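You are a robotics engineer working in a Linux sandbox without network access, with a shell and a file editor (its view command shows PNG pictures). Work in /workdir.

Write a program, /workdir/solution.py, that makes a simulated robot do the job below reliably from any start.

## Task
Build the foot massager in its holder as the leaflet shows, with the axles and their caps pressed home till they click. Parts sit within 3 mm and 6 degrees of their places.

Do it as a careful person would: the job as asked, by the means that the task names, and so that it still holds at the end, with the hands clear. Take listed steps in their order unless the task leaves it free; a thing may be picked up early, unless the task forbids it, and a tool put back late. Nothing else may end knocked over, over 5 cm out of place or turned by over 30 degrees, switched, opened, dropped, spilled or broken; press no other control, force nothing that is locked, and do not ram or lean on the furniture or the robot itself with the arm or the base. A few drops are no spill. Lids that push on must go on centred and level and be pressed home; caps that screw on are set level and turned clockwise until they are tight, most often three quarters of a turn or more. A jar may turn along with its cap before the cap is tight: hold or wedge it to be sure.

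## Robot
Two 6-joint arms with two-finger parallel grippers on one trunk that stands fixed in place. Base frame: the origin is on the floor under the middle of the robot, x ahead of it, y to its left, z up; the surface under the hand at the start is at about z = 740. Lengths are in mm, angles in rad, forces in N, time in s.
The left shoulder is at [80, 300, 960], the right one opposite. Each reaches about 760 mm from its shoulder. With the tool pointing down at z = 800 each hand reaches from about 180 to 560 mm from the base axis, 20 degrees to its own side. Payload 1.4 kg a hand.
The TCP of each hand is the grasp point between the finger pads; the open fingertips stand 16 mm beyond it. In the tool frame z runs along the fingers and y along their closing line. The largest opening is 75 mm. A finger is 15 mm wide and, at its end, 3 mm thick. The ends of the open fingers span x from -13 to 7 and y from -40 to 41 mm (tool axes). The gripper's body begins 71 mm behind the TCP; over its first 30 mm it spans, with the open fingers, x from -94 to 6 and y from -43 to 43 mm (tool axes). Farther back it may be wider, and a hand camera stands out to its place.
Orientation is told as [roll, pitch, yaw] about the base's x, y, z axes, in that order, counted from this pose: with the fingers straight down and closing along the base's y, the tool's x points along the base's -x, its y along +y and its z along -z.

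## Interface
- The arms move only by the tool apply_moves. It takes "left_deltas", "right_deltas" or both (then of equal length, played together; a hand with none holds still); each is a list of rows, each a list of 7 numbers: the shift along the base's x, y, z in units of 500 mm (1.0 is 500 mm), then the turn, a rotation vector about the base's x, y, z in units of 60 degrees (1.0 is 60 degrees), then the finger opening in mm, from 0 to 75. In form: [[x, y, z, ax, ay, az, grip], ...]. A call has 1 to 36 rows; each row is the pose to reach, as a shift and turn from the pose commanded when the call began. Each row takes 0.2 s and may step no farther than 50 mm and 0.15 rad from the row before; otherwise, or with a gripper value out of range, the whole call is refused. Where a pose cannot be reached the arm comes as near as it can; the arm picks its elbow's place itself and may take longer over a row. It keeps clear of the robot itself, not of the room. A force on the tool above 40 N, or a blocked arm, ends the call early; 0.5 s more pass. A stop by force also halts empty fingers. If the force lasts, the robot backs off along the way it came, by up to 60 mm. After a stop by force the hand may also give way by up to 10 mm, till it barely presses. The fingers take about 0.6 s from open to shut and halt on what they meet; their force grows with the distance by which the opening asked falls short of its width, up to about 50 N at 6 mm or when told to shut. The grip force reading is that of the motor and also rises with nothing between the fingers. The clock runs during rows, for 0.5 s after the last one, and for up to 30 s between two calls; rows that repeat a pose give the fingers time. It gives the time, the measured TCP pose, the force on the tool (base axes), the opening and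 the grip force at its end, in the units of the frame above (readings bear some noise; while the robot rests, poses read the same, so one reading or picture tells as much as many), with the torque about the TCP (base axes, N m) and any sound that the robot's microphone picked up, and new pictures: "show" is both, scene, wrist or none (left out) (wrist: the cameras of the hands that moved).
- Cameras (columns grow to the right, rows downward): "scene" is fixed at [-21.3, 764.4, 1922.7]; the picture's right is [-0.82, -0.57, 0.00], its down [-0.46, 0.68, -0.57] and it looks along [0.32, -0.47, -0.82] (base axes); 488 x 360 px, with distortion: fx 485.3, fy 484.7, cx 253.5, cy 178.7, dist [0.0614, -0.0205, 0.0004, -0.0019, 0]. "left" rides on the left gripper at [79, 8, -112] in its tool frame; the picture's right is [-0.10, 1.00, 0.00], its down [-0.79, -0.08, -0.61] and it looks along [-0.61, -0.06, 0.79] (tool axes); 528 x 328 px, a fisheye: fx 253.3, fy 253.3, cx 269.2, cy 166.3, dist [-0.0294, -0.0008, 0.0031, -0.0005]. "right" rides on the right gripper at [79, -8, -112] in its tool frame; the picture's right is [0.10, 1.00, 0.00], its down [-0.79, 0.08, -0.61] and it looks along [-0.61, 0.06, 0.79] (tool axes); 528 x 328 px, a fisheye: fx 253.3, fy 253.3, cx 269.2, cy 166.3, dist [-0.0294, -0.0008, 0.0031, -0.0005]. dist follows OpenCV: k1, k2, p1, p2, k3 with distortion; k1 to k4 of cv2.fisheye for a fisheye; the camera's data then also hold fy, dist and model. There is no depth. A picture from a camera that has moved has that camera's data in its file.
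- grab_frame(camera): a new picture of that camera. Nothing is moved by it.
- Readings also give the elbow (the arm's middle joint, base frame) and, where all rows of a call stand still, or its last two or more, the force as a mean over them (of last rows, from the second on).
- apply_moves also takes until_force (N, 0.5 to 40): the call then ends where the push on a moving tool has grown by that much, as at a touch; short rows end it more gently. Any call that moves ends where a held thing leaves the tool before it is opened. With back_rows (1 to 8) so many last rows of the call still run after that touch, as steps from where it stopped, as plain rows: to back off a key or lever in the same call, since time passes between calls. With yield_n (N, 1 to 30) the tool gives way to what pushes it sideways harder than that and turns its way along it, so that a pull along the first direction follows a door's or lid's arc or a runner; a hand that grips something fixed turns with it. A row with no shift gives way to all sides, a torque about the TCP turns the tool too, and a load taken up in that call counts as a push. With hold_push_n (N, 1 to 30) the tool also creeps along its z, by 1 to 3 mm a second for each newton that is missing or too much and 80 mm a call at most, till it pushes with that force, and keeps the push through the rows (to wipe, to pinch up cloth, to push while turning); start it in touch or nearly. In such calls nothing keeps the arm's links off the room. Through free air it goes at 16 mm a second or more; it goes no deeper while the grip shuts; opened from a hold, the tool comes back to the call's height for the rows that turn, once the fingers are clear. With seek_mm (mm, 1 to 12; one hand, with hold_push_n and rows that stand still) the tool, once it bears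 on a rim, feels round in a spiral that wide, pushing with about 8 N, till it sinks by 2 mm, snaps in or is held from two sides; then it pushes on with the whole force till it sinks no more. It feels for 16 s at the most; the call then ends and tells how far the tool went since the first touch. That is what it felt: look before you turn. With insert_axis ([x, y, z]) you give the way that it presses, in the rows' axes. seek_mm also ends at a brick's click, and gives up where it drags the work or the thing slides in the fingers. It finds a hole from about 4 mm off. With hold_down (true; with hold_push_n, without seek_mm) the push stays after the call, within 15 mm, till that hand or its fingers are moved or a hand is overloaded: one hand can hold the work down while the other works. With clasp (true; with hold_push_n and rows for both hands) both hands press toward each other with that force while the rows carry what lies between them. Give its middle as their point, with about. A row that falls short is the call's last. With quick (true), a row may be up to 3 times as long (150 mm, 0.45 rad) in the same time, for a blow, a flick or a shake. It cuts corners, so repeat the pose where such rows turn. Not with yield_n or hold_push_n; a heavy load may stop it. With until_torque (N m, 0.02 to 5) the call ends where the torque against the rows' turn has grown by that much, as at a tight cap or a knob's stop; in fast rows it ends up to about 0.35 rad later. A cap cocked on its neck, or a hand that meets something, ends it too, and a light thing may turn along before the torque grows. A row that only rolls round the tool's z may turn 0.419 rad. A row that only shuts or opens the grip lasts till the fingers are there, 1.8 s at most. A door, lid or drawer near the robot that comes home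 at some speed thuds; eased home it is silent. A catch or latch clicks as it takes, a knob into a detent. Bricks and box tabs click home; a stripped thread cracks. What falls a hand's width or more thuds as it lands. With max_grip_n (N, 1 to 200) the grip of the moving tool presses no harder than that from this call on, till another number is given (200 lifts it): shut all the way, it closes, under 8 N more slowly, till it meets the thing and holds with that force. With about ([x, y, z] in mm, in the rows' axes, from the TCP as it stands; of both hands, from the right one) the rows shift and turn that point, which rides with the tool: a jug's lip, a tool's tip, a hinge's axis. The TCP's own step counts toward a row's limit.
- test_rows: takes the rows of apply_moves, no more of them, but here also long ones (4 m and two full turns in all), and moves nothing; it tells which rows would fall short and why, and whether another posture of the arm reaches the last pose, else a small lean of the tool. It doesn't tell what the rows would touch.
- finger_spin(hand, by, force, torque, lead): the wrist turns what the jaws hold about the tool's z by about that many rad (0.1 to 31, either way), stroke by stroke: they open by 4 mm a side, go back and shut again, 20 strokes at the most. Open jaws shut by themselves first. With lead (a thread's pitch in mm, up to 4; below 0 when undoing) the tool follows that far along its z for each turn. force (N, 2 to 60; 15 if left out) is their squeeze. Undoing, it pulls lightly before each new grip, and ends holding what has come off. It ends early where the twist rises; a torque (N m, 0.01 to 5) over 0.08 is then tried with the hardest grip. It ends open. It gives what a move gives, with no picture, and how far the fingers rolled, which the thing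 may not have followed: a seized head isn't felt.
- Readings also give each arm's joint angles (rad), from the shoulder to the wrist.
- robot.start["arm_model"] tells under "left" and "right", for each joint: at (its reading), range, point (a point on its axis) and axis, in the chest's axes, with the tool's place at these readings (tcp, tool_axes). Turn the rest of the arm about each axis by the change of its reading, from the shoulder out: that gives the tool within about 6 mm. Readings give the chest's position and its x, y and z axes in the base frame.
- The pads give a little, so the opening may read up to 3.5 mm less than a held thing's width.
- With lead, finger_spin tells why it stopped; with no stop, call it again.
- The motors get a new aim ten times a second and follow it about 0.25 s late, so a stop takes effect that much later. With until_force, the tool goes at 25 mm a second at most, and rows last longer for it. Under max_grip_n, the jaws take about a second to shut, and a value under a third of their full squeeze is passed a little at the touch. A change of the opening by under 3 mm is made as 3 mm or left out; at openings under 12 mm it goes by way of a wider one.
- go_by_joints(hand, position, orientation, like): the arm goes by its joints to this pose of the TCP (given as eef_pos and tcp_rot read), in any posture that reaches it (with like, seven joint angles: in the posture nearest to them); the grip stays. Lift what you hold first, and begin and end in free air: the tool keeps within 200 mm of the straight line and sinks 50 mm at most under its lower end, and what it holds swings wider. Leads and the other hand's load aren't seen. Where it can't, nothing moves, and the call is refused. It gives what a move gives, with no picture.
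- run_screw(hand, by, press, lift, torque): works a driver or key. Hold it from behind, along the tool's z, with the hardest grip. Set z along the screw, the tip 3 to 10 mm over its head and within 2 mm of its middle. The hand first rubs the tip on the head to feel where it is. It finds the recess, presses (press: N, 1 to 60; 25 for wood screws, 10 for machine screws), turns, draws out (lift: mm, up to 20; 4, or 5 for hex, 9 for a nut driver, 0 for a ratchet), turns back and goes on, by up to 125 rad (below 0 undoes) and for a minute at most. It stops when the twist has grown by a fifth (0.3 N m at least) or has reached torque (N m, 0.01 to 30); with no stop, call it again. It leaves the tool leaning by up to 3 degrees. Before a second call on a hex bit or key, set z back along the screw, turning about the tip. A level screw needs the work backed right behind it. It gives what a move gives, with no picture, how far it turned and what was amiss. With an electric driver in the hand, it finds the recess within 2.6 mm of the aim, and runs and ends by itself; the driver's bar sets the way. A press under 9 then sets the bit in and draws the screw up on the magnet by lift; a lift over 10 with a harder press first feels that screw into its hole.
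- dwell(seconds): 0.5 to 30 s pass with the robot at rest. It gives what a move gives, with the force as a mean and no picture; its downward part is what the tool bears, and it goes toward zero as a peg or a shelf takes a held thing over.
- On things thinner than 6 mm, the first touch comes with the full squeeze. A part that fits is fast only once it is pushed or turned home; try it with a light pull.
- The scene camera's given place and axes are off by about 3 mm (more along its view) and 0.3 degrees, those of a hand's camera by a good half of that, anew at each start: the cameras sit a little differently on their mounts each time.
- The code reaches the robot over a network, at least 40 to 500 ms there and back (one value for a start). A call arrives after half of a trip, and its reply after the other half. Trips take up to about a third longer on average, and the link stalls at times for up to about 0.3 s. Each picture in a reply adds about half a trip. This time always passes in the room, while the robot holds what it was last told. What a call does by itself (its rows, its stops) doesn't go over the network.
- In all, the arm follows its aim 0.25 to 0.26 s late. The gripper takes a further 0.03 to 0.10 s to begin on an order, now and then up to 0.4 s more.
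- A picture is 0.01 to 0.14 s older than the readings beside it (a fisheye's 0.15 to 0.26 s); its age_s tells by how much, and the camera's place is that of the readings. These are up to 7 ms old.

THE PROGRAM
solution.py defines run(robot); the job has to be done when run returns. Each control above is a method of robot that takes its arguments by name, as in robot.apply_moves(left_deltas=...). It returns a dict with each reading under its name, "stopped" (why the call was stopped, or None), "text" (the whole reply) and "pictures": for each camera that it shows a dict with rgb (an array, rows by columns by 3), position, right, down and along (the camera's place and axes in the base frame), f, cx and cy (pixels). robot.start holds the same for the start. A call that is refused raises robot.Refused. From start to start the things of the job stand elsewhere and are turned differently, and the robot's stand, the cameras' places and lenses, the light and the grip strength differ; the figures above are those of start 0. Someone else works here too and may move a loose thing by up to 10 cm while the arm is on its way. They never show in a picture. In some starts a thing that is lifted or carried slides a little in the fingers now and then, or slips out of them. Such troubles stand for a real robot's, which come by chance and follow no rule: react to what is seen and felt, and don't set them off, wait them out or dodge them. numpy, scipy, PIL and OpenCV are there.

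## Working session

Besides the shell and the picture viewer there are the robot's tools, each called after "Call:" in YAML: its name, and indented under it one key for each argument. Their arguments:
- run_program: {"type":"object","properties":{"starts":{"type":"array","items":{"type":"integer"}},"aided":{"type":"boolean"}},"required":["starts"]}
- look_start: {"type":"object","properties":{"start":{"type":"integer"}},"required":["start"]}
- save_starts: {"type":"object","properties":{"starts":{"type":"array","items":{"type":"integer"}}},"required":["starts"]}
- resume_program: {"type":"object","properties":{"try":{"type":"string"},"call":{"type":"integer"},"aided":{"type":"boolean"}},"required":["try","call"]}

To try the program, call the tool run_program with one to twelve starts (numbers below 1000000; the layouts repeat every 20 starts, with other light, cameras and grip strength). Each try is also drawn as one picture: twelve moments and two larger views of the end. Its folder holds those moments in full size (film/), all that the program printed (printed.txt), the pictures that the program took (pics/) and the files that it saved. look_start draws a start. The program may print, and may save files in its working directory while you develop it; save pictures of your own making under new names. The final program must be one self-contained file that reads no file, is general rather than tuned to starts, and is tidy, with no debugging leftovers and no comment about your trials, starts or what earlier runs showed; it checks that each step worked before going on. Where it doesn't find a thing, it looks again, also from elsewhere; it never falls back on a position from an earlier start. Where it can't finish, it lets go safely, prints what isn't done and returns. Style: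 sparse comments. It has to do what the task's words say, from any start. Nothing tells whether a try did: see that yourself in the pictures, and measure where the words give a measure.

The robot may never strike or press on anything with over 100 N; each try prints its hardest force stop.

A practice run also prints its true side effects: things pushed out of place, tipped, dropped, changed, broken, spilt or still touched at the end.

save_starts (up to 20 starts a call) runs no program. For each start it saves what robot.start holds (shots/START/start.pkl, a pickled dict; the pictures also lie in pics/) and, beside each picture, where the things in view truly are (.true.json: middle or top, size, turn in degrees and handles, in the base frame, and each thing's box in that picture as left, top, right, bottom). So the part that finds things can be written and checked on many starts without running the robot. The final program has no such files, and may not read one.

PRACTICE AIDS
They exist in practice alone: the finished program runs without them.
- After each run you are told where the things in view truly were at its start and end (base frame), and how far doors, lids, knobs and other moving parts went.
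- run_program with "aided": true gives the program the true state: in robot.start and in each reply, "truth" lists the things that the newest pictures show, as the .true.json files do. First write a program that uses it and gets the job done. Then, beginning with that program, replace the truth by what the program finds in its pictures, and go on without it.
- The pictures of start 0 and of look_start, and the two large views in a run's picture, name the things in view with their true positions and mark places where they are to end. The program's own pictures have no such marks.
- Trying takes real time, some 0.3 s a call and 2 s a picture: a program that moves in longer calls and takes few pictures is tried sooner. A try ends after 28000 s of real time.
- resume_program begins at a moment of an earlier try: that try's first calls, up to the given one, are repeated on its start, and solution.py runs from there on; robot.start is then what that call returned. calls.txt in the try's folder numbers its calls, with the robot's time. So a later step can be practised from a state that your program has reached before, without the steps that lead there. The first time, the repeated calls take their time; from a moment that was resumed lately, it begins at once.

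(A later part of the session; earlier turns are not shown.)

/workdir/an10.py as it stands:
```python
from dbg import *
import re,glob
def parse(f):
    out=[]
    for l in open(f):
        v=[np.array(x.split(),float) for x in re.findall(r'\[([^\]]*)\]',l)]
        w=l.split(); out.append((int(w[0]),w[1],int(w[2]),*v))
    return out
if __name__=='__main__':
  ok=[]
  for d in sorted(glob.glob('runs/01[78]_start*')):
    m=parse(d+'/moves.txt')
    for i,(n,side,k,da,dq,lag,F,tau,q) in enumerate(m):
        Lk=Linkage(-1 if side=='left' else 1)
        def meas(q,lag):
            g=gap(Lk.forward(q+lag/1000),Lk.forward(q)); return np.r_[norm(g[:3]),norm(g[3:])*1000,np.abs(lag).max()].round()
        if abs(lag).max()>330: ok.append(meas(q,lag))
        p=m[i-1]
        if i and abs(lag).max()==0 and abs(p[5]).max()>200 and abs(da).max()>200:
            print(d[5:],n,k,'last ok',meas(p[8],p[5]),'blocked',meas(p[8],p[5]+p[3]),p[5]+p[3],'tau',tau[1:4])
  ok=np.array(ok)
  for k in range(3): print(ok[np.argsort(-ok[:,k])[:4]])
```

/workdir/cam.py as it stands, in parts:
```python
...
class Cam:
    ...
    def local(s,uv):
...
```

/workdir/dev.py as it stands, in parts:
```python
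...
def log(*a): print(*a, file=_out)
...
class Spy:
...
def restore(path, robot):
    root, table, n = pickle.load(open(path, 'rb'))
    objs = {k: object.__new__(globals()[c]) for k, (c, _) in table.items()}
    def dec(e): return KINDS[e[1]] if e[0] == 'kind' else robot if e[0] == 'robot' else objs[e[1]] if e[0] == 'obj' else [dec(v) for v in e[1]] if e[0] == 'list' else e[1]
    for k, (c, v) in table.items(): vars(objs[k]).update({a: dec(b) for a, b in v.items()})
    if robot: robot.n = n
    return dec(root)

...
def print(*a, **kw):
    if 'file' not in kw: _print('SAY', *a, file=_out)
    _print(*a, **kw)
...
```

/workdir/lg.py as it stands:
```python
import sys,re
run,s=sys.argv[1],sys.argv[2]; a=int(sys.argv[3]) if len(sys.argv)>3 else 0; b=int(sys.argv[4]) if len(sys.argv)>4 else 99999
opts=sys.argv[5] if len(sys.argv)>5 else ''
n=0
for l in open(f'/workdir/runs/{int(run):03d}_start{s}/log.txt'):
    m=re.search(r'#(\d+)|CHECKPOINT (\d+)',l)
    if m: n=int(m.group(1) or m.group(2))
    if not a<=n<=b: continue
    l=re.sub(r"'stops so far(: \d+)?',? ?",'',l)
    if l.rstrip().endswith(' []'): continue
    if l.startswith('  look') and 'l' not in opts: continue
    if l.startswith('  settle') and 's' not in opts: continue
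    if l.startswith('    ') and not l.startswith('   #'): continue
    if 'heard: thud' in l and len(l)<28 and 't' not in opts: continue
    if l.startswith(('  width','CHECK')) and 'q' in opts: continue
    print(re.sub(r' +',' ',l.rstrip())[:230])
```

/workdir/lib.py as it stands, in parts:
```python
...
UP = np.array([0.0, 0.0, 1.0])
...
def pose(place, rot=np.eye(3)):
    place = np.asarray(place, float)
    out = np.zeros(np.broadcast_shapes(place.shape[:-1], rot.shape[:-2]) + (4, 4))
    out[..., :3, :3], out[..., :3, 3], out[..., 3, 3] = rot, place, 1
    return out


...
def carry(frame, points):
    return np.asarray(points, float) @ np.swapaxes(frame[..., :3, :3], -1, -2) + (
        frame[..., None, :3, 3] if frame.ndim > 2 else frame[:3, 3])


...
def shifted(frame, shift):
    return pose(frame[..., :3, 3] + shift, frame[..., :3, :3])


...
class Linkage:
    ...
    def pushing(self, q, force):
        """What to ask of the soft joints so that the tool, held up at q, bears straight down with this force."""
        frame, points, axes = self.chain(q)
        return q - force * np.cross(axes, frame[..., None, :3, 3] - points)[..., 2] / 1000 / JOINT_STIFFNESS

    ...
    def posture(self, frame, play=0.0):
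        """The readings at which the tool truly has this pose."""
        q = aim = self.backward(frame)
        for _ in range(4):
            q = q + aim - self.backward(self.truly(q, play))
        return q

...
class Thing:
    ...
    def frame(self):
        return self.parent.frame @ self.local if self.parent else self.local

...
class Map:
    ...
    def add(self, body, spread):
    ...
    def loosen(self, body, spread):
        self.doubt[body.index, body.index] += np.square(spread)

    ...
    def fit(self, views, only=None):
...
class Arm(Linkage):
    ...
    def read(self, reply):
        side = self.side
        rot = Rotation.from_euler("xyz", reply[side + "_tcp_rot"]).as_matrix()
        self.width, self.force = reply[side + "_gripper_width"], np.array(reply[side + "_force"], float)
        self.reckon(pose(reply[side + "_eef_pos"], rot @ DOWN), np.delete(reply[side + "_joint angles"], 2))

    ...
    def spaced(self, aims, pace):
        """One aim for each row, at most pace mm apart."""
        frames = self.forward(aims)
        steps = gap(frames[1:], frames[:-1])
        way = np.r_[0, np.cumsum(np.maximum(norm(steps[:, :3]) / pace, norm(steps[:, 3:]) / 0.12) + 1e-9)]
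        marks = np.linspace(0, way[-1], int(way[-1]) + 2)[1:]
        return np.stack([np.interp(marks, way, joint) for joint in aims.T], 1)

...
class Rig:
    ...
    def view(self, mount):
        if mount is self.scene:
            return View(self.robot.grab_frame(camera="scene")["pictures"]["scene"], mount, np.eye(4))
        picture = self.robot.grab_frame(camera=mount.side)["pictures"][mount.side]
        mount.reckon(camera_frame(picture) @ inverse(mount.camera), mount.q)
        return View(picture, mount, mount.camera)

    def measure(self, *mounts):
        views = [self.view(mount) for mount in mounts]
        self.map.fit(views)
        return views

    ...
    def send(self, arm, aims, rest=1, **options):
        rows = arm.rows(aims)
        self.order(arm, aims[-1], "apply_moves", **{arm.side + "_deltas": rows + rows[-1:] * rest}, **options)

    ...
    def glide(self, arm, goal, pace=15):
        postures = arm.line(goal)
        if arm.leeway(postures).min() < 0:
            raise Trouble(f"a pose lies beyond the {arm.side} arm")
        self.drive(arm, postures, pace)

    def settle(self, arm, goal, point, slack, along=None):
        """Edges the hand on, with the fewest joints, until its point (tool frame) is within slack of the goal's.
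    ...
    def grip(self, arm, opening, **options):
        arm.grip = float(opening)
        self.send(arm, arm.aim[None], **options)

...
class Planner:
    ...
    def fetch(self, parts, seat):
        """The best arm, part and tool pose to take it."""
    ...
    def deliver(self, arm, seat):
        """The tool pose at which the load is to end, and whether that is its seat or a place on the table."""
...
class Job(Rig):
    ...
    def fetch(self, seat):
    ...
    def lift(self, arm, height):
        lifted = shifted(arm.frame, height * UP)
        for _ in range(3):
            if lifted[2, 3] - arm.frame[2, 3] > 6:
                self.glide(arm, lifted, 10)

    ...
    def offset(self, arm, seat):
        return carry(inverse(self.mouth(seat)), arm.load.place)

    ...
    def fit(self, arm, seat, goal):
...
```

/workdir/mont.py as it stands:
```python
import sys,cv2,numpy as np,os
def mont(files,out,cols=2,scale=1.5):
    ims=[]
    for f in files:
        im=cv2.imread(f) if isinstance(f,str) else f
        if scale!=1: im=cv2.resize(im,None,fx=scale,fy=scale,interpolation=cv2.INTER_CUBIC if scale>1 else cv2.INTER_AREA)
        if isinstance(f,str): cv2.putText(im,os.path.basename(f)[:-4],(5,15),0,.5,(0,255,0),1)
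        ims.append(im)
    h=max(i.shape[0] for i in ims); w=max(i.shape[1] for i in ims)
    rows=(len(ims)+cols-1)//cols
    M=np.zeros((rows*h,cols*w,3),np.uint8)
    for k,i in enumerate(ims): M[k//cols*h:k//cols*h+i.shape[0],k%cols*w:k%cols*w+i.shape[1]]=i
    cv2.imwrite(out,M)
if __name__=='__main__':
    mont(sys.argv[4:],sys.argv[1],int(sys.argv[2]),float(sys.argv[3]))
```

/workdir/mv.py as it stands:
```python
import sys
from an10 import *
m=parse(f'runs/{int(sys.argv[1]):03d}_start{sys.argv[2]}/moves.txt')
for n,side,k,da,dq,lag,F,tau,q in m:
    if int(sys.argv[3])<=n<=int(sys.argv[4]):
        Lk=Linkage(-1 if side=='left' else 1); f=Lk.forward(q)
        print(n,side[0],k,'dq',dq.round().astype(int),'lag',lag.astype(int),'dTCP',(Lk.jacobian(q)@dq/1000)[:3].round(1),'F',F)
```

View /workdir/v/a.png

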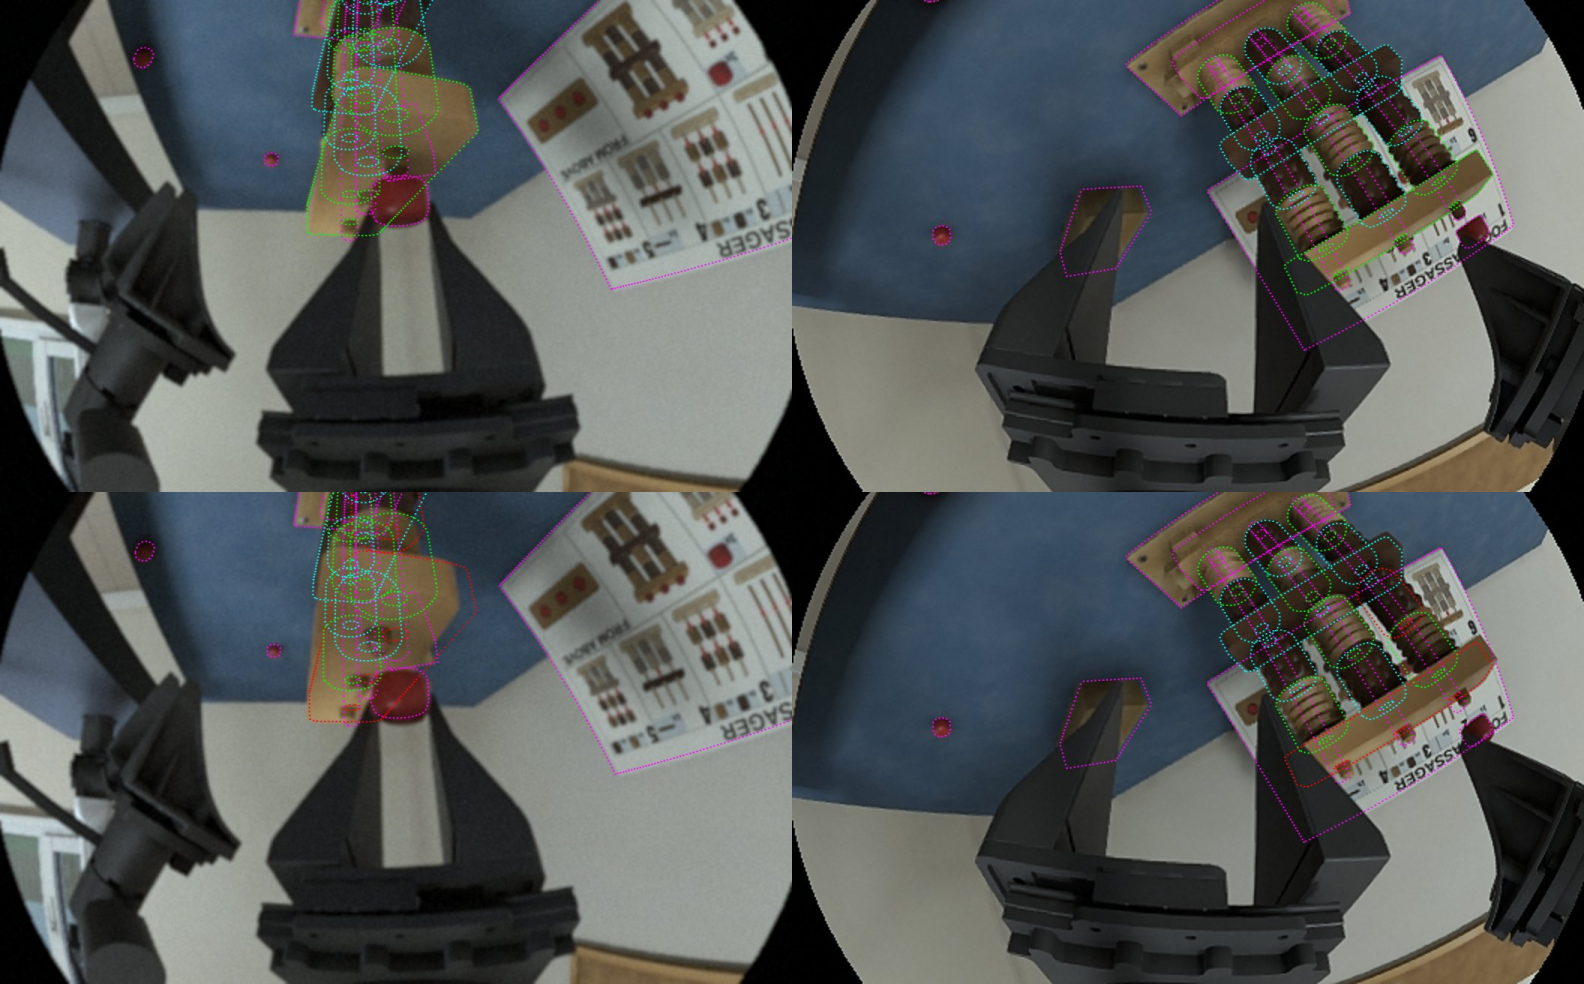

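```bash
cd /workdir && python3 - <<'E'
import json,glob
seen=set()
for f in sorted(glob.glob('shots/*/pics/*.true.json')):
    d=json.load(open(f))
    things=d if isinstance(d,list) else d.get('things',d)
    for t in things:
        k=t.get('name') or t.get('thing') or str(list(t.values())[0])
        if k not in seen: seen.add(k); print(f,json.dumps(t)[:400])
E
python3 mv.py 18 2 627 660; tail -5 runs/018_start2/printed.txt; ls runs/018_start2/film
```

```text
shots/0/pics/000_left.true.json {"name": "ribbed roller", "centre": [486.0, 264.0, 761.0], "size": [38.0, 36.0, 42.0], "yaw": -11.0, "tilt": 0, "foot_top_z": [740.0, 782.0], "box": [249, 172, 271, 200]}
shots/0/pics/000_left.true.json {"name": "knobbed roller", "centre": [502.0, 104.0, 761.0], "size": [38.0, 36.0, 42.0], "yaw": -90.0, "tilt": 0, "foot_top_z": [740.0, 782.0]}
shots/0/pics/000_left.true.json {"name": "middle rail", "centre": [312.0, 171.0, 747.0], "size": [150.0, 50.0, 14.0], "yaw": 74.0, "tilt": 0, "foot_top_z": [740.0, 754.0], "box": [137, 80, 232, 127]}
shots/0/pics/000_left.true.json {"name": "end board", "centre": [329.0, 449.0, 749.0], "size": [150.0, 50.0, 18.0], "yaw": -78.0, "tilt": 0, "foot_top_z": [740.0, 758.0], "box": [310, 57, 407, 124]}
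shots/0/pics/000_left.true.json {"name": "wooden axle", "centre": [394.0, -167.0, 860.0], "size": [10.0, 10.0, 224.0], "yaw": -82.0, "tilt": 0, "foot_top_z": [748.0, 972.0], "box": [12, 175, 75, 266]}
627 r 5 dq [ 0  0  0  0 -7 -7] lag [0 0 0 0 1 2] dTCP [-0.8  0.6  0. ] F [-1.5  0.2 -0.2]
628 r 7 dq [ 2 20  4  0  0  0] lag [-2 37 -4  0  0  0] dTCP [ -0.8   0.5 -10.8] F [-1.1 -0.2  1.7]
629 r 4 dq [ 2 10  9  7 -1 -2] lag [ -2  39  25  63 -16   1] dTCP [-2.6 -2.  -8.4] F [2.  3.7 8.3]
630 r 3 dq [-1  2  0  3 -2 -2] lag [ -1  61  42  95 -23   1] dTCP [-0.3 -0.6 -1.2] F [0.3 1.3 9.3]
631 r 3 dq [ 2  2  0  6 -1  0] lag [ -3  84  59 124 -31   0] dTCP [-1.6 -0.4 -1.3] F [-0.9 -2.2 11.7]
632 r 3 dq [0 1 1 1 0 0] lag [ -3 107  74 158 -40   0] dTCP [-0.1 -0.4 -1.1] F [-1.1 -0.3 16.6]
633 r 3 dq [-1  2  2  0  0 -2] lag [ -2 129  89 193 -49   1] dTCP [ 0.  -0.7 -1.7] F [-2.7 -2.3 19.5]
634 r 2 dq [2 9 0 5 0 0] lag [ -4 145 106 223 -57   0] dTCP [-1.3 -0.2 -4.4] F [ 0.  -0.4 23.7]
635 r 2 dq [-1  5  1  1  0 -1] lag [ -3 163 123 257 -66   0] dTCP [ 0.2 -0.5 -2.8] F [ 1.8  3.4 28.7]
636 r 2 dq [0 2 2 1 0 0] lag [ -3 186 138 291 -75   0] dTCP [-0.2 -0.5 -1.3] F [ 0.4  1.6 31.1]
637 r 2 dq [ 0  1  0  2  0 -2] lag [ -3 210 154 324 -84   1] dTCP [-0.4 -0.3 -0.5] F [ 0.2  1.9 35.3]
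638 r 13 dq [ -2 -21 -12 -14   2   9] lag [ 0  5  5  1 -1 -5] dTCP [ 3.9  3.6 15.7] F [ 0.2 -1.9  2. ]
639 r 7 dq [ -5  -5 -65  51   2 -11] lag [ -6 -38 -14  12  22 -15] dTCP [ 2.3 -2.4 19.6] F [-0.8  0.4 -2.3]
640 r 3 dq [  0 -34  70 -74  -2   2] lag [  2 -39  19 -27   1   0] dTCP [ 0.9  2.3 -0.7] F [4.9 7.6 2.4]
641 r 2 dq [ 2  2  3 -3  0  0] lag [-2 -2 -3  3  0  0] dTCP [-0.5  0.6 -1.9] F [-0.5 -0.1 -0.9]
644 r 5 dq [ 2 -5 20 -1  5  0] lag [ -2   1 -15   1   0   0] dTCP [-2.2 -3.  -4.2] F [-1.5 -1.  -1.4]
645 r 5 dq [  0   0 -14   0   4   0] lag [ 0  0 -2  0  1  0] dTCP [1.9 1.6 4.6] F [1.2 2.  1. ]
646 r 8 dq [ 0 24  1  0  1  0] lag [ 0 33 -1  0 -1  0] dTCP [  0.4   0.4 -12. ] F [-2.5 -2.7  0.9]
647 r 4 dq [ 0 11  0  2  0 -2] lag [  0  38  34  68 -18   1] dTCP [-0.3 -0.2 -5.6] F [1.3 2.3 6.4]
648 r 3 dq [ 1  0  7  3 -2  0] lag [ -1  62  44 100 -25   1] dTCP [-1.9 -0.9 -2.6] F [ 1.3  3.1 11.1]
649 r 3 dq [ 0  2  0  5 -2 -1] lag [ -1  84  60 130 -32   1] dTCP [-0.8 -0.9 -1.5] F [ 2.   2.5 15.6]
650 r 3 dq [0 1 4 2 0 0] lag [ -2 108  74 164 -41   0] dTCP [-0.7 -0.8 -1.7] F [ 0.4  1.5 18.2]
651 r 3 dq [ 1  2 -2  2  0  0] lag [ -3 130  92 197 -51   0] dTCP [-0.5  0.3 -0.6] F [-1.8 -2.6 19. ]
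652 r 2 dq [-1  7  4  2  0 -2] lag [ -1 147 105 230 -60   1] dTCP [-0.2 -1.4 -4.7] F [ 0.5  1.  24.2]
653 r 2 dq [1 5 1 1 0 0] lag [ -3 166 121 264 -70   0] dTCP [-0.6  0.  -2.8] F [ 1.6  2.6 28.2]
654 r 2 dq [2 2 0 2 0 0] lag [ -5 189 138 297 -78   0] dTCP [-1.1  0.3 -1. ] F [-0.1  1.3 31.2]
655 r 2 dq [ -2 -19  -8 -12   2   7] lag [0 0 0 0 0 0] dTCP [ 3.2  2.8 13.2] F [0.  0.1 3.1]
656 r 6 dq [  -5   54 -198  188    2   -1] lag [ -4  20 -56  26   0   1] dTCP [-2.5 -8.4 23.2] F [-5.4 -5.6 -3.7]
657 r 4 dq [  5  -4 -11  15  -1   0] lag [  8 -37 -46  11   1   2] dTCP [-3.1  0.1  4.1] F [ 0.2 -0.9 -2.5]
658 r 3 dq [  0   0  -2 -14   0   0] lag [  8 -37 -44 -29   2   2] dTCP [2.  3.  1.5] F [ 0.3 -0.4 -2.3]
659 r 15 dq [ 279  155  670 -921 -453 -721] lag [-14  -3   5 -27 -63  -5] dTCP [-199.1   10.1 -192.7] F [-0.8  0.6  2.4]
660 r 1 dq [12  0  0 -4 12 -3] lag [-12   0   0   4 -13   3] dTCP [-3.7  2.2  0.2] F [ 0.4 -0.2  0.9]
Trying again: the right arm was held back.
Trying again: the right arm was held back.
Trying again: the right arm was held back.
Trying again: the right arm was held back.
FAILED the cap at 200 mm over hole 3 could not be fitted
00_0s.png
01_72s.png
02_123s.png
03_229s.png
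04_397s.png
05_510s.png
06_637s.png
07_735s.png
08_923s.png
09_1189s.png
10_1258s.png
11_1292s.png
```

```bash
cd /workdir && grep -l -i 'cap' -r shots start0 runs/*/*.json runs/*/pics/*.true.json 2>/dev/null | head -5; grep -h -o '{"name": "axle cap[^}]*}' -r shots start0 runs --include=*.json --include=*.txt | head -3; python3 - <<'E'
import cv2,numpy as np
a=cv2.imread('runs/018_start2/film.png'); print(a.shape)
import glob
fs=sorted(glob.glob('runs/018_start2/pics/*.png')); print([f.split('/')[-1] for f in fs[-75:-45]])
E
python3 lg.py 18 2 615 660 l | grep look | cut -c1-150
```

```text
shots/3/start.pkl
shots/8/pics/000_right.png
shots/5/start.pkl
shots/17/start.pkl
shots/9/start.pkl
(1000, 1280, 3)
['461_right.png', '463_right.png', '469_right.png', '470_left.png', '473_right.png', '474_left.png', '482_scene.png', '486_left.png', '488_left.png', '490_left.png', '500_left.png', '501_right.png', '504_left.png', '505_right.png', '511_scene.png', '513_right.png', '515_right.png', '519_right.png', '525_right.png', '526_left.png', '529_right.png', '530_left.png', '540_left.png', '541_scene.png', '545_right.png', '547_right.png', '549_right.png', '556_right.png', '557_left.png', '560_right.png']
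 look #620 right moved [-0.3 0.8 0.1] 0.14deg sup 90900009004000690940 load [ 8.7 -1.5 16.6] [-33.4 0.3 -46.2] 0.63 0.5s
 look #620 left moved [0.2 0.2 0.3] 0.05deg sup 909000090040000690940 0.5s
 look #625 right moved [ 0.4 -0.2 0.5] 0.08deg sup 9090000900330680540 load [ 8.6 -1.5 16.6] [-33.5 0.5 -46.1] 0.65 0.5s
 look #625 left moved [0.2 0.2 0.3] 0.05deg sup 909000090033000680540 0.5s
 look #643 right moved [0.2 0.7 0.7] 0.25deg sup 8090000900400690740 load [ 8.6 -1.5 16.6] [-33.6 0.6 -46. ] 0.66 0.5s
 look #643 left moved [0.2 0.1 0.3] 0.08deg sup 809000090040000690740 0.5s
```

```bash
cd /workdir && cat > crop.py <<'E'
import sys,cv2,numpy as np
# crop.py out scale file:x,y,w,h ...
k=float(sys.argv[2]); ims=[]
for a in sys.argv[3:]:
    f,b=a.split(':'); x,y,w,h=map(int,b.split(','))
    ims.append(cv2.resize(cv2.imread(f)[y:y+h,x:x+w],None,fx=k,fy=k,interpolation=cv2.INTER_CUBIC))
H=max(i.shape[0] for i in ims)
cv2.imwrite(sys.argv[1],np.hstack([cv2.copyMakeBorder(i,0,H-i.shape[0],0,4,0) for i in ims]))
E
python3 mont.py v/a.png 2 0.6 runs/018_start2/o625_right.jpg runs/018_start2/o625_left.jpg runs/018_start2/o643_right.jpg runs/018_start2/o643_left.jpg
```

```text
(no output)
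```

View /workdir/v/a.png

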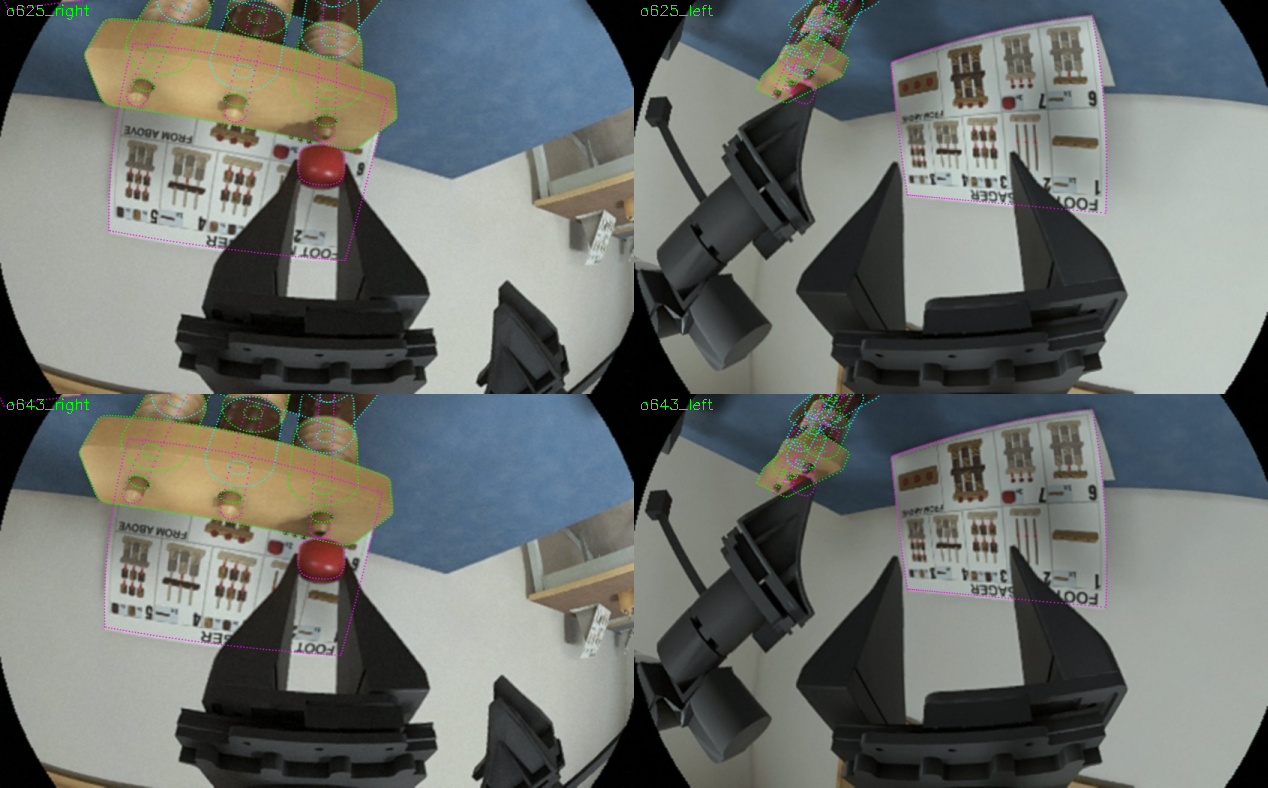

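```bash
cd /workdir && for s in 1 2 4 5 6 7; do stat -c '%y' runs/018_start$s/o005_scene.jpg runs/018_start$s/log.txt | cut -c12-19 | tr '\n' ' '; echo; done; python3 lg.py 18 2 400 612 | grep -v 'dipped\|width'; python3 lg.py 18 6 150 330 q | head -30
```

```text
13:37:59 14:07:04 
13:37:47 14:10:29 
13:37:48 13:38:17 
13:37:47 14:01:33 
13:37:58 13:48:10 
13:37:48 13:56:30 
 seated [-0.6 0. -0.4] [-0.1 0. 57. ] 0.88 0.0
 seated [-0.1 0.5 -0.4] [-0.1 0.3 57. ] 0.43 0.0
 seated [0.7 0.2 0.1] [ 0.1 -0.1 57. ] 0.7 0.0
CHECKPOINT 413 clock 687.7 wall 764 cpu 60
PLAN #414 the ribbed roller at 140 mm over hole 3 right [323. 267. 740.] [ 0.35 0.68 -0.64]
CHECKPOINT 438 clock 734.6 wall 813 cpu 63
PLAN #439 the knobbed roller at 140 mm over hole 2 left [ 216. -157. 740.] [-0.65 -0.28 -0.71]
SAY Trying again: the left arm has no free way.
CHECKPOINT 466 clock 793.6 wall 880 cpu 71
PLAN #467 the ribbed roller at 140 mm over hole 1 right [ 280. -349. 740.] [-0. -0.5 -0.86]
 seated [ 0. -0. 0.] [-0. 0.1 57. ] 0.79 0.0
 seated [ 0.3 -0.3 0.2] [-0.1 -0.1 57. ] 0.38 0.0
 seated [ 0.7 0.6 -0.1] [ 0.1 -0.1 57. ] 0.51 0.0
CHECKPOINT 495 clock 844.6 wall 950 cpu 75
PLAN #496 the end board at 182 mm over hole 2 right [230. 380. 740.] [-0. 0.77 -0.64]
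 seated [ 0.1 0.7 -0.4] [ 0.1 -0.3 57. ] 0.86 0.0
CHECKPOINT 541 clock 922.2 wall 1038 cpu 81
PLAN #542 the cap at 200 mm over hole 3 right [ 386. -272. 740.] [ 0.23 0.6 -0.77]
 pressed #574 False [ -1. -0.1 -11.5] 1.1 F [0.6 0.6 3.3]
 pressed #598 False [ 0. 1.3 -11.2] 2.1 F [1. 1.2 3.8]
 dipped #157 [ 1.3 0.1 -15.5] F [-1.1 -0.4 0.9]
 #159 ["right hand out of reach, approached as far as the arm can: row 1 (row 1: the arm can't take that pose from this posture; short by 0.0 mm and 0.07 rad)", 'heard: thud']
SAY Trying again: the right arm was stopped (out of reach).
PLAN #162 the knobbed roller at 0 mm over hole 2 right [ 348. -592. 740.] [ 0.76 0.07 -0.64]
 dipped #180 [ -0.2 0.6 -17.9] F [-0.3 -0.2 1.4]
PLAN #184 the ribbed roller at 0 mm over hole 1 right [617. -18. 740.] [ 0.76 0.1 -0.64]
 dipped #207 [ 0.4 -0.4 -15.1] F [-0.2 1.3 1.3]
 seated [ 0.1 -0.1 0. ] [ 0.1 -0. 57. ] 0.9 0.0
 seated [-0.2 -0. -0.1] [-0.2 0. 57. ] 0.56 0.0
 seated [-0.1 -0.3 -0. ] [ 0.1 -0.5 57. ] 0.9 0.0
PLAN #215 the knobbed roller at 42 mm over hole 3 right [523. -89. 740.] [ 0.64 -0.3 -0.71]
 dipped #241 [ -0.7 0.2 -16. ] F [ 0.1 -1.2 1.9]
PLAN #245 the ribbed roller at 42 mm over hole 2 right [569. 81. 740.] [ 0.64 0.42 -0.64]
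 dipped #271 [ -0.7 0. -14.6] F [-0.6 -0.2 2.2]
PLAN #275 the knobbed roller at 42 mm over hole 1 right [ 353. -131. 740.] [ 0.71 -0.29 -0.64]
 dipped #299 [ 0.6 -0.3 -15.8] F [-1.5 0.6 0.8]
 seated [-0.4 0. -0.6] [-0. -0. 57.] 0.71 0.0
 seated [-1.4 0.3 0.1] [-0.2 0.1 57. ] 0.36 0.0
 seated [-0.3 0.3 0. ] [ 0. -0.3 57. ] 0.82 0.0
SAY Trying again: no middle rail is within reach.
SAY Trying again: no middle rail is within reach.
SAY Trying again: no middle rail is within reach.
SAY Trying again: no middle rail is within reach.
SAY Trying again: no middle rail is within reach.
SAY Trying again: no middle rail is within reach.
SAY Trying again: no middle rail is within reach.
SAY Trying again: no middle rail is within reach.
Traceback (most recent call last):
 File "solution.py", line 1699, in run
 File "solution.py", line 1559, in build
```

```bash
cd /workdir && cat > build.py <<'E'
import glob,sys,base64,zlib
def source(upto='99'):
    return '\n\n\n'.join(open(f).read().strip('\n') for f in sorted(glob.glob('/workdir/src/*.py')) if f.split('/')[-1][:2]<=upto)+'\n'
if __name__=='__main__':
    s=source()
    for extra in sys.argv[1:]:
        if extra.endswith('.pkl'): s+='\n\nimport base64,zlib,io\nSTATE=io.BytesIO(zlib.decompress(base64.b64decode(%r)))\n'%base64.b64encode(zlib.compress(open(extra,'rb').read()))
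        else: s+='\n\n'+open(extra).read()
    open('/workdir/solution.py','w').write(s)
    compile(s,'solution.py','exec')
    open('/workdir/lib.py','w').write(source())
    print(len(s.split('\n')),'lines')
E
sed -i "s/    root, table, n = pickle.load(open(path, 'rb'))/    root, table, n = pickle.load(open(path, 'rb') if isinstance(path, str) else path)/" dev.py
cat > exp7.py <<'E'
def tell(job, what):
    log(what, [(t['name'], t['centre'], t['size'], t.get('tilt'), t.get('foot_top_z')) for t in job.robot.truth if 'cap' in t['name'] or 'end' in t['name']], len(job.robot.truth))
def run(robot):
    import traceback
    job = restore(STATE, Spy(robot))
    try:
        seat = job.steps[-1][2]
        arm = job.fetch(seat); tell(job, 'held')
        goal, fits = job.plan.deliver(arm, seat)
        def press(arm, seat):
            start = arm.q.copy()
            job.send(arm, arm.spaced(np.array([arm.aim, arm.pushing(start, 8)]), 10), rest=2)
            log('light', job.offset(arm, seat), arm.force)
            job.view(arm); tell(job, 'light')
            job.send(arm, arm.spaced(np.array([arm.aim, (arm.q + start) / 2]), 15))
            return True
        job.press = press
        job.fit(arm, seat, goal)
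        cap = seat.part
        job.map.loosen(cap, [1, 1, 5, .05, .05, 0])
        job.measure(*job.arms); tell(job, 'released'); log(cap.local[:3, 3] - seat.local[:3, 3])
        job.view(arm); tell(job, 'released')
        job.grip(arm, 0)
        rot = arm.frame[:3, :3]
        top = carry(cap.frame, 16 * UP)
        tip = np.array([5.0, 0, 16])
        goal = pose(top - rot @ tip, rot)
        job.glide(arm, shifted(goal, 8 * UP))
        job.measure(*job.arms)
        job.settle(arm, shifted(goal, 4 * UP), tip, np.array([1, 1, 3, .05, .05, .05]))
        start = arm.posture(goal)
        job.sounds = ''
        for force in range(4, 41, 4):
            job.send(arm, arm.spaced(np.array([arm.aim, arm.pushing(start, force)]), 10), rest=2)
            log('push', force, carry(arm.frame, tip) - top, arm.force, job.sounds)
            job.view(arm); tell(job, 'push')
            if job.clicked: break
        job.send(arm, arm.spaced(np.array([arm.aim, start]), 15))
        job.lift(arm, 40)
        job.map.loosen(cap, [1, 1, 5, .05, .05, 0])
        job.measure(*job.arms); log(cap.local[:3, 3] - seat.local[:3, 3])
        job.view(arm); tell(job, 'end')
    except Exception as e:
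        log(traceback.format_exc()); print('FAILED', e)
E
python3 build.py dev.py runs/018_start2/state0541.pkl exp7.py; sed -n '540,543p' runs/018_start2/calls.txt
```

```text
1744 lines
540 922.2 s apply_moves
541 922.3 s grab_frame
542 922.8 s grab_frame
543 929.7 s apply_moves
```

Call:
resume_program:
  try: "018_start2"
  call: 541
  aided: true

```text
start 2: the program ran to its end; ended at 1002 s after 66 calls; force stops 0; side effects: none; picture: runs/019_start2/film.png
truly, at the start (base frame, mm): ribbed roller middle [277.0, 190.0, 761.0], turned 111.0 degrees; knobbed roller middle [214.0, -158.0, 761.0], turned -95.0 degrees; ribbed roller middle [509.0, -26.0, 761.0], turned -156.0 degrees; knobbed roller middle [317.0, -273.0, 761.0], turned -161.0 degrees; ribbed roller middle [323.0, 265.0, 761.0], turned -100.0 degrees; knobbed roller middle [291.0, -122.0, 761.0], turned -23.0 degrees; middle rail middle [242.0, -3.0, 747.0], turned -91.0 degrees; knobbed roller middle [393.0, -406.0, 761.0], turned -62.0 degrees; ribbed roller middle [498.0, 39.0, 761.0], turned -167.0 degrees; knobbed roller middle [480.0, -89.0, 761.0], turned -10.0 degrees; ribbed roller middle [278.0, -350.0, 761.0], turned -133.0 degrees; knobbed roller middle [353.0, 404.0, 761.0], turned 93.0 degrees; ribbed roller middle [355.0, 207.0, 761.0], turned -2.0 degrees; end board middle [230.0, 378.0, 749.0], turned -90.0 degrees; wooden axle middle [462.0, -192.0, 860.0], turned -85.0 degrees; wooden axle middle [466.0, -240.0, 860.0], turned -85.0 degrees
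truly, at the end (base frame, mm): ribbed roller middle [380.0, 96.0, 785.0], turned 124.0 degrees; knobbed roller middle [379.0, 50.0, 925.0], turned 0.0 degrees; ribbed roller middle [379.0, 50.0, 827.0], turned -90.0 degrees; knobbed roller middle [379.0, 3.0, 827.0], turned -160.0 degrees; ribbed roller middle [379.0, 96.0, 925.0], turned -86.0 degrees; knobbed roller middle [379.0, 50.0, 785.0], turned -11.0 degrees; middle rail middle [379.0, 50.0, 855.0], turned -90.0 degrees; knobbed roller middle [379.0, 3.0, 883.0], turned -8.0 degrees; ribbed roller middle [380.0, 3.0, 785.0], turned -160.0 degrees; knobbed roller middle [379.0, 96.0, 827.0], turned 51.0 degrees; ribbed roller middle [379.0, 4.0, 925.0], turned 11.0 degrees; knobbed roller middle [379.0, 96.0, 883.0], turned 87.0 degrees; ribbed roller middle [379.0, 50.0, 883.0], turned 11.0 degrees; end board middle [379.0, 50.0, 955.0], turned -90.0 degrees; wooden axle middle [379.0, 50.0, 862.0], turned 55.0 degrees; wooden axle middle [379.0, 4.0, 862.0], turned 38.0 degrees
```

```bash
cd /workdir && python3 lg.py 19 2 0 9999 ls | cut -c1-200
```

```text
CHECKPOINT 541 clock 922.3 wall 869 cpu 1
 look #542 scene moved [ 0.1 -0. 0. ] 0.01deg sup 99590000000800008000400 0.3s
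PLAN #542 the cap at 200 mm over hole 3 right [ 386. -272. 740.] [ 0.23 0.6 -0.77]
 look #544 right moved [-0.3 -1.5 0.4] 0.24deg sup 09090000000900009000190 0.2s
 look #546 right moved [-0.1 -0.3 0.5] 0.02deg sup 07090000000500007000090 0.2s
 settle #549 3 3 calls [ 4.1 -0.8 0.9 -0.1 -0.9 -0.1] -> [-1.3 -0.4 -0.7 0.1 0.4 -0.1]
 look #551 right moved [-0.5 -0.3 -0.1] 0.12deg sup 07090000000800007000090 load [ 8.6 -1.2 18.5] [-36.2 -0.5 -44. ] 0.74 0.2s
 width 20.5 in hand [ 8.55 -1.23 18.52] [-0.63 -0.01 -0.77]
held [('end board', [378.0, 50.0, 955.0], [150.0, 50.0, 18.0], 0, [946.0, 964.0])] 16
 look #558 right moved [0.8 0.2 0.9] 0.17deg sup 90900005000080340 load [ 8.2 -1.4 18.1] [-33.1 0.2 -46.4] 0.88 0.4s
 look #558 left moved [ 0.3 -0. 0.7] 0.09deg sup 909000050000000800340 0.4s
 look #562 right moved [-0.5 0.3 -0.1] 0.14deg sup 90900009004000890740 load [ 8.1 -1.4 18. ] [-32.8 0.5 -46.6] 0.86 0.4s
 look #562 left moved [0.3 0. 0.6] 0.05deg sup 909000090040000890740 0.4s
 settle #565 3 3 calls [ 0.8 -0.2 -0.6 0.2 0.7 0. ] -> [-0.2 0.1 0.4 -0.3 0.3 0.6]
 look #567 right moved [-0.5 0.4 0.6] 0.15deg sup 90950009003000890640 load [ 8.1 -1.5 18. ] [-32.6 0.7 -46.8] 0.86 0.4s
 look #567 left moved [0.2 0.1 0.4] 0.05deg sup 909500090030000890640 0.4s
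 settle #567 0 0 calls [ 0.3 -0.3 -0.2 -0.3 0.6 0. ] -> [ 0.3 -0.3 -0.2 -0.3 0.6 0. ]
 dipped #568 [ 0.6 0.6 -1.2] F [ 0.5 -1.2 1.9]
light [-0.31 0.74 -9.06] [2.4 3.2 6.6]
light [('end board', [377.0, 50.0, 955.0], [150.0, 50.0, 18.0], 0, [946.0, 964.0])] 16
 look #575 left moved [0.2 0.2 0.3] 0.06deg sup 909000050000000000040 0.4s
 look #575 right moved [-0.9 -0.9 -0.1] 0.27deg sup 9090000500000000040 0.4s
released [('end board', [378.0, 50.0, 955.0], [150.0, 50.0, 18.0], 0, [946.0, 964.0])] 16
[0. 0. 0.]
released [('end board', [378.0, 50.0, 955.0], [150.0, 50.0, 18.0], 0, [946.0, 964.0])] 16
 look #580 left moved [0.1 0.2 0.4] 0.05deg sup 909600070000000490540 0.4s
 look #580 right moved [ 1.2 1.7 -0.1] 0.34deg sup 90960007000000490540 0.4s
 settle #582 2 2 calls [-0.5 -1.6 1.1 0.4 -0.3 -0. ] -> [ 0.9 0. 0.4 0.1 -0.4 -0.1]
push 4 [-1.75 -0.07 0.35] [2.4 3.8 7.4]
push [('end board', [378.0, 50.0, 955.0], [150.0, 50.0, 18.0], 0, [946.0, 964.0])] 16
push 8 [-1.53 -0.05 -0.39] [-0.2 -0.7 6.5]
push [('end board', [378.0, 50.0, 955.0], [150.0, 50.0, 18.0], 0, [946.0, 964.0])] 16
push 12 [-1.7 -0.45 -1.46] [-1.1 -1.6 8.9]
push [('end board', [378.0, 50.0, 955.0], [150.0, 50.0, 18.0], 0, [946.0, 964.0])] 16
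push 16 [-1.35 -1.96 -2.28] [-0.8 -0.6 15. ]
push [('end board', [379.0, 50.0, 955.0], [150.0, 50.0, 18.0], 0, [946.0, 964.0])] 16
push 20 [-2.42 -2.6 -4.98] [ 0.7 0.8 19.7]
push [('end board', [379.0, 50.0, 955.0], [150.0, 50.0, 18.0], 0, [946.0, 964.0])] 16
push 24 [-3. -3.14 -5.88] [ 0.9 1.5 23. ]
push [('end board', [379.0, 50.0, 955.0], [150.0, 50.0, 18.0], 0, [946.0, 964.0])] 16
push 28 [ -2.45 -3.88 -11.58] [ 0.7 0.6 26. ]
push [('end board', [379.0, 50.0, 955.0], [150.0, 50.0, 18.0], 0, [946.0, 964.0])] 16
push 32 [ -3.14 -4. -12.5 ] [-0.9 0.3 28.1]
push [('end board', [379.0, 50.0, 955.0], [150.0, 50.0, 18.0], 0, [946.0, 964.0])] 16
push 36 [ -3.55 -4.04 -12.96] [ 0.6 2.6 34.1]
push [('end board', [379.0, 50.0, 955.0], [150.0, 50.0, 18.0], 0, [946.0, 964.0])] 16
push 40 [ -3.64 -4.51 -14.1 ] [ 0.6 0.5 36.4]
push [('end board', [379.0, 50.0, 955.0], [150.0, 50.0, 18.0], 0, [946.0, 964.0])] 16
 look #606 left moved [0. 0.1 0.2] 0.05deg sup 909000040000000000040 0.4s
 look #606 right moved [-1.7 -0.1 0.3] 0.17deg sup 9090000400000000040 0.4s
[0.7 0.22 0.44]
end [('end board', [379.0, 50.0, 955.0], [150.0, 50.0, 18.0], 0, [946.0, 964.0])] 16
```

```bash
cd /workdir && ls runs/019_start2/pics | tail -22 | tr '\n' ' '; python3 mont.py v/a.png 2 0.6 runs/019_start2/o575_right.jpg runs/019_start2/o575_left.jpg runs/019_start2/o606_right.jpg runs/019_start2/o606_left.jpg
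```

```text
644_right.json 644_right.png 646_right.json 646_right.png 648_right.json 648_right.png 650_right.json 650_right.png 652_right.json 652_right.png 654_right.json 654_right.png 656_right.json 656_right.png 658_right.json 658_right.png 661_left.json 661_left.png 662_right.json 662_right.png 663_right.json 663_right.png 
```

View /workdir/runs/019_start2/film.png

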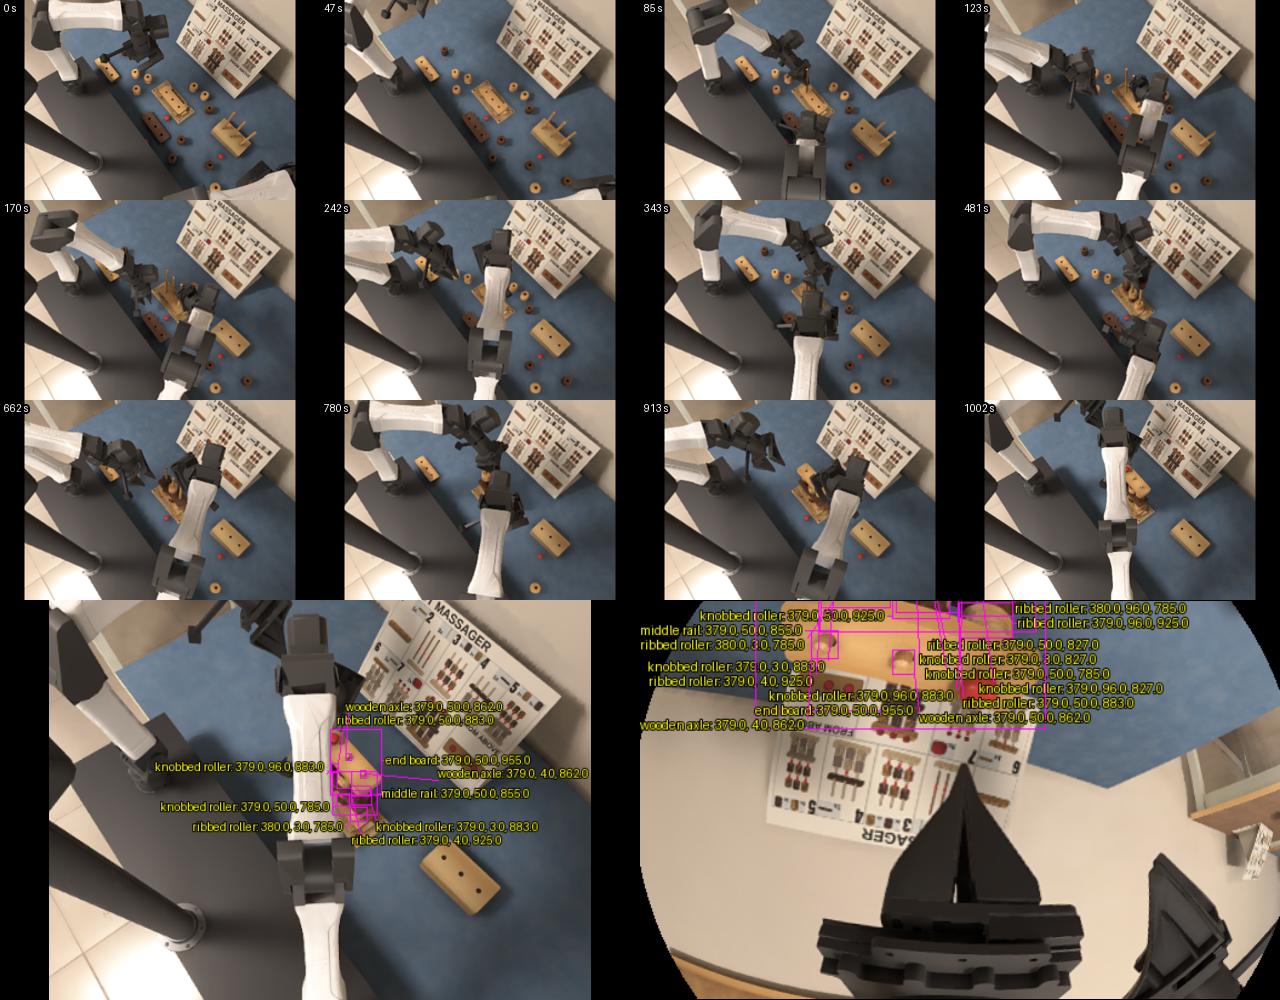

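```bash
cd /workdir && python3 crop.py v/a.png 2 runs/019_start2/o580_right.jpg:400,100,280,240 runs/019_start2/o606_right.jpg:400,0,280,240 runs/019_start2/o606_left.jpg:150,20,280,240
```

```text
(no output)
```

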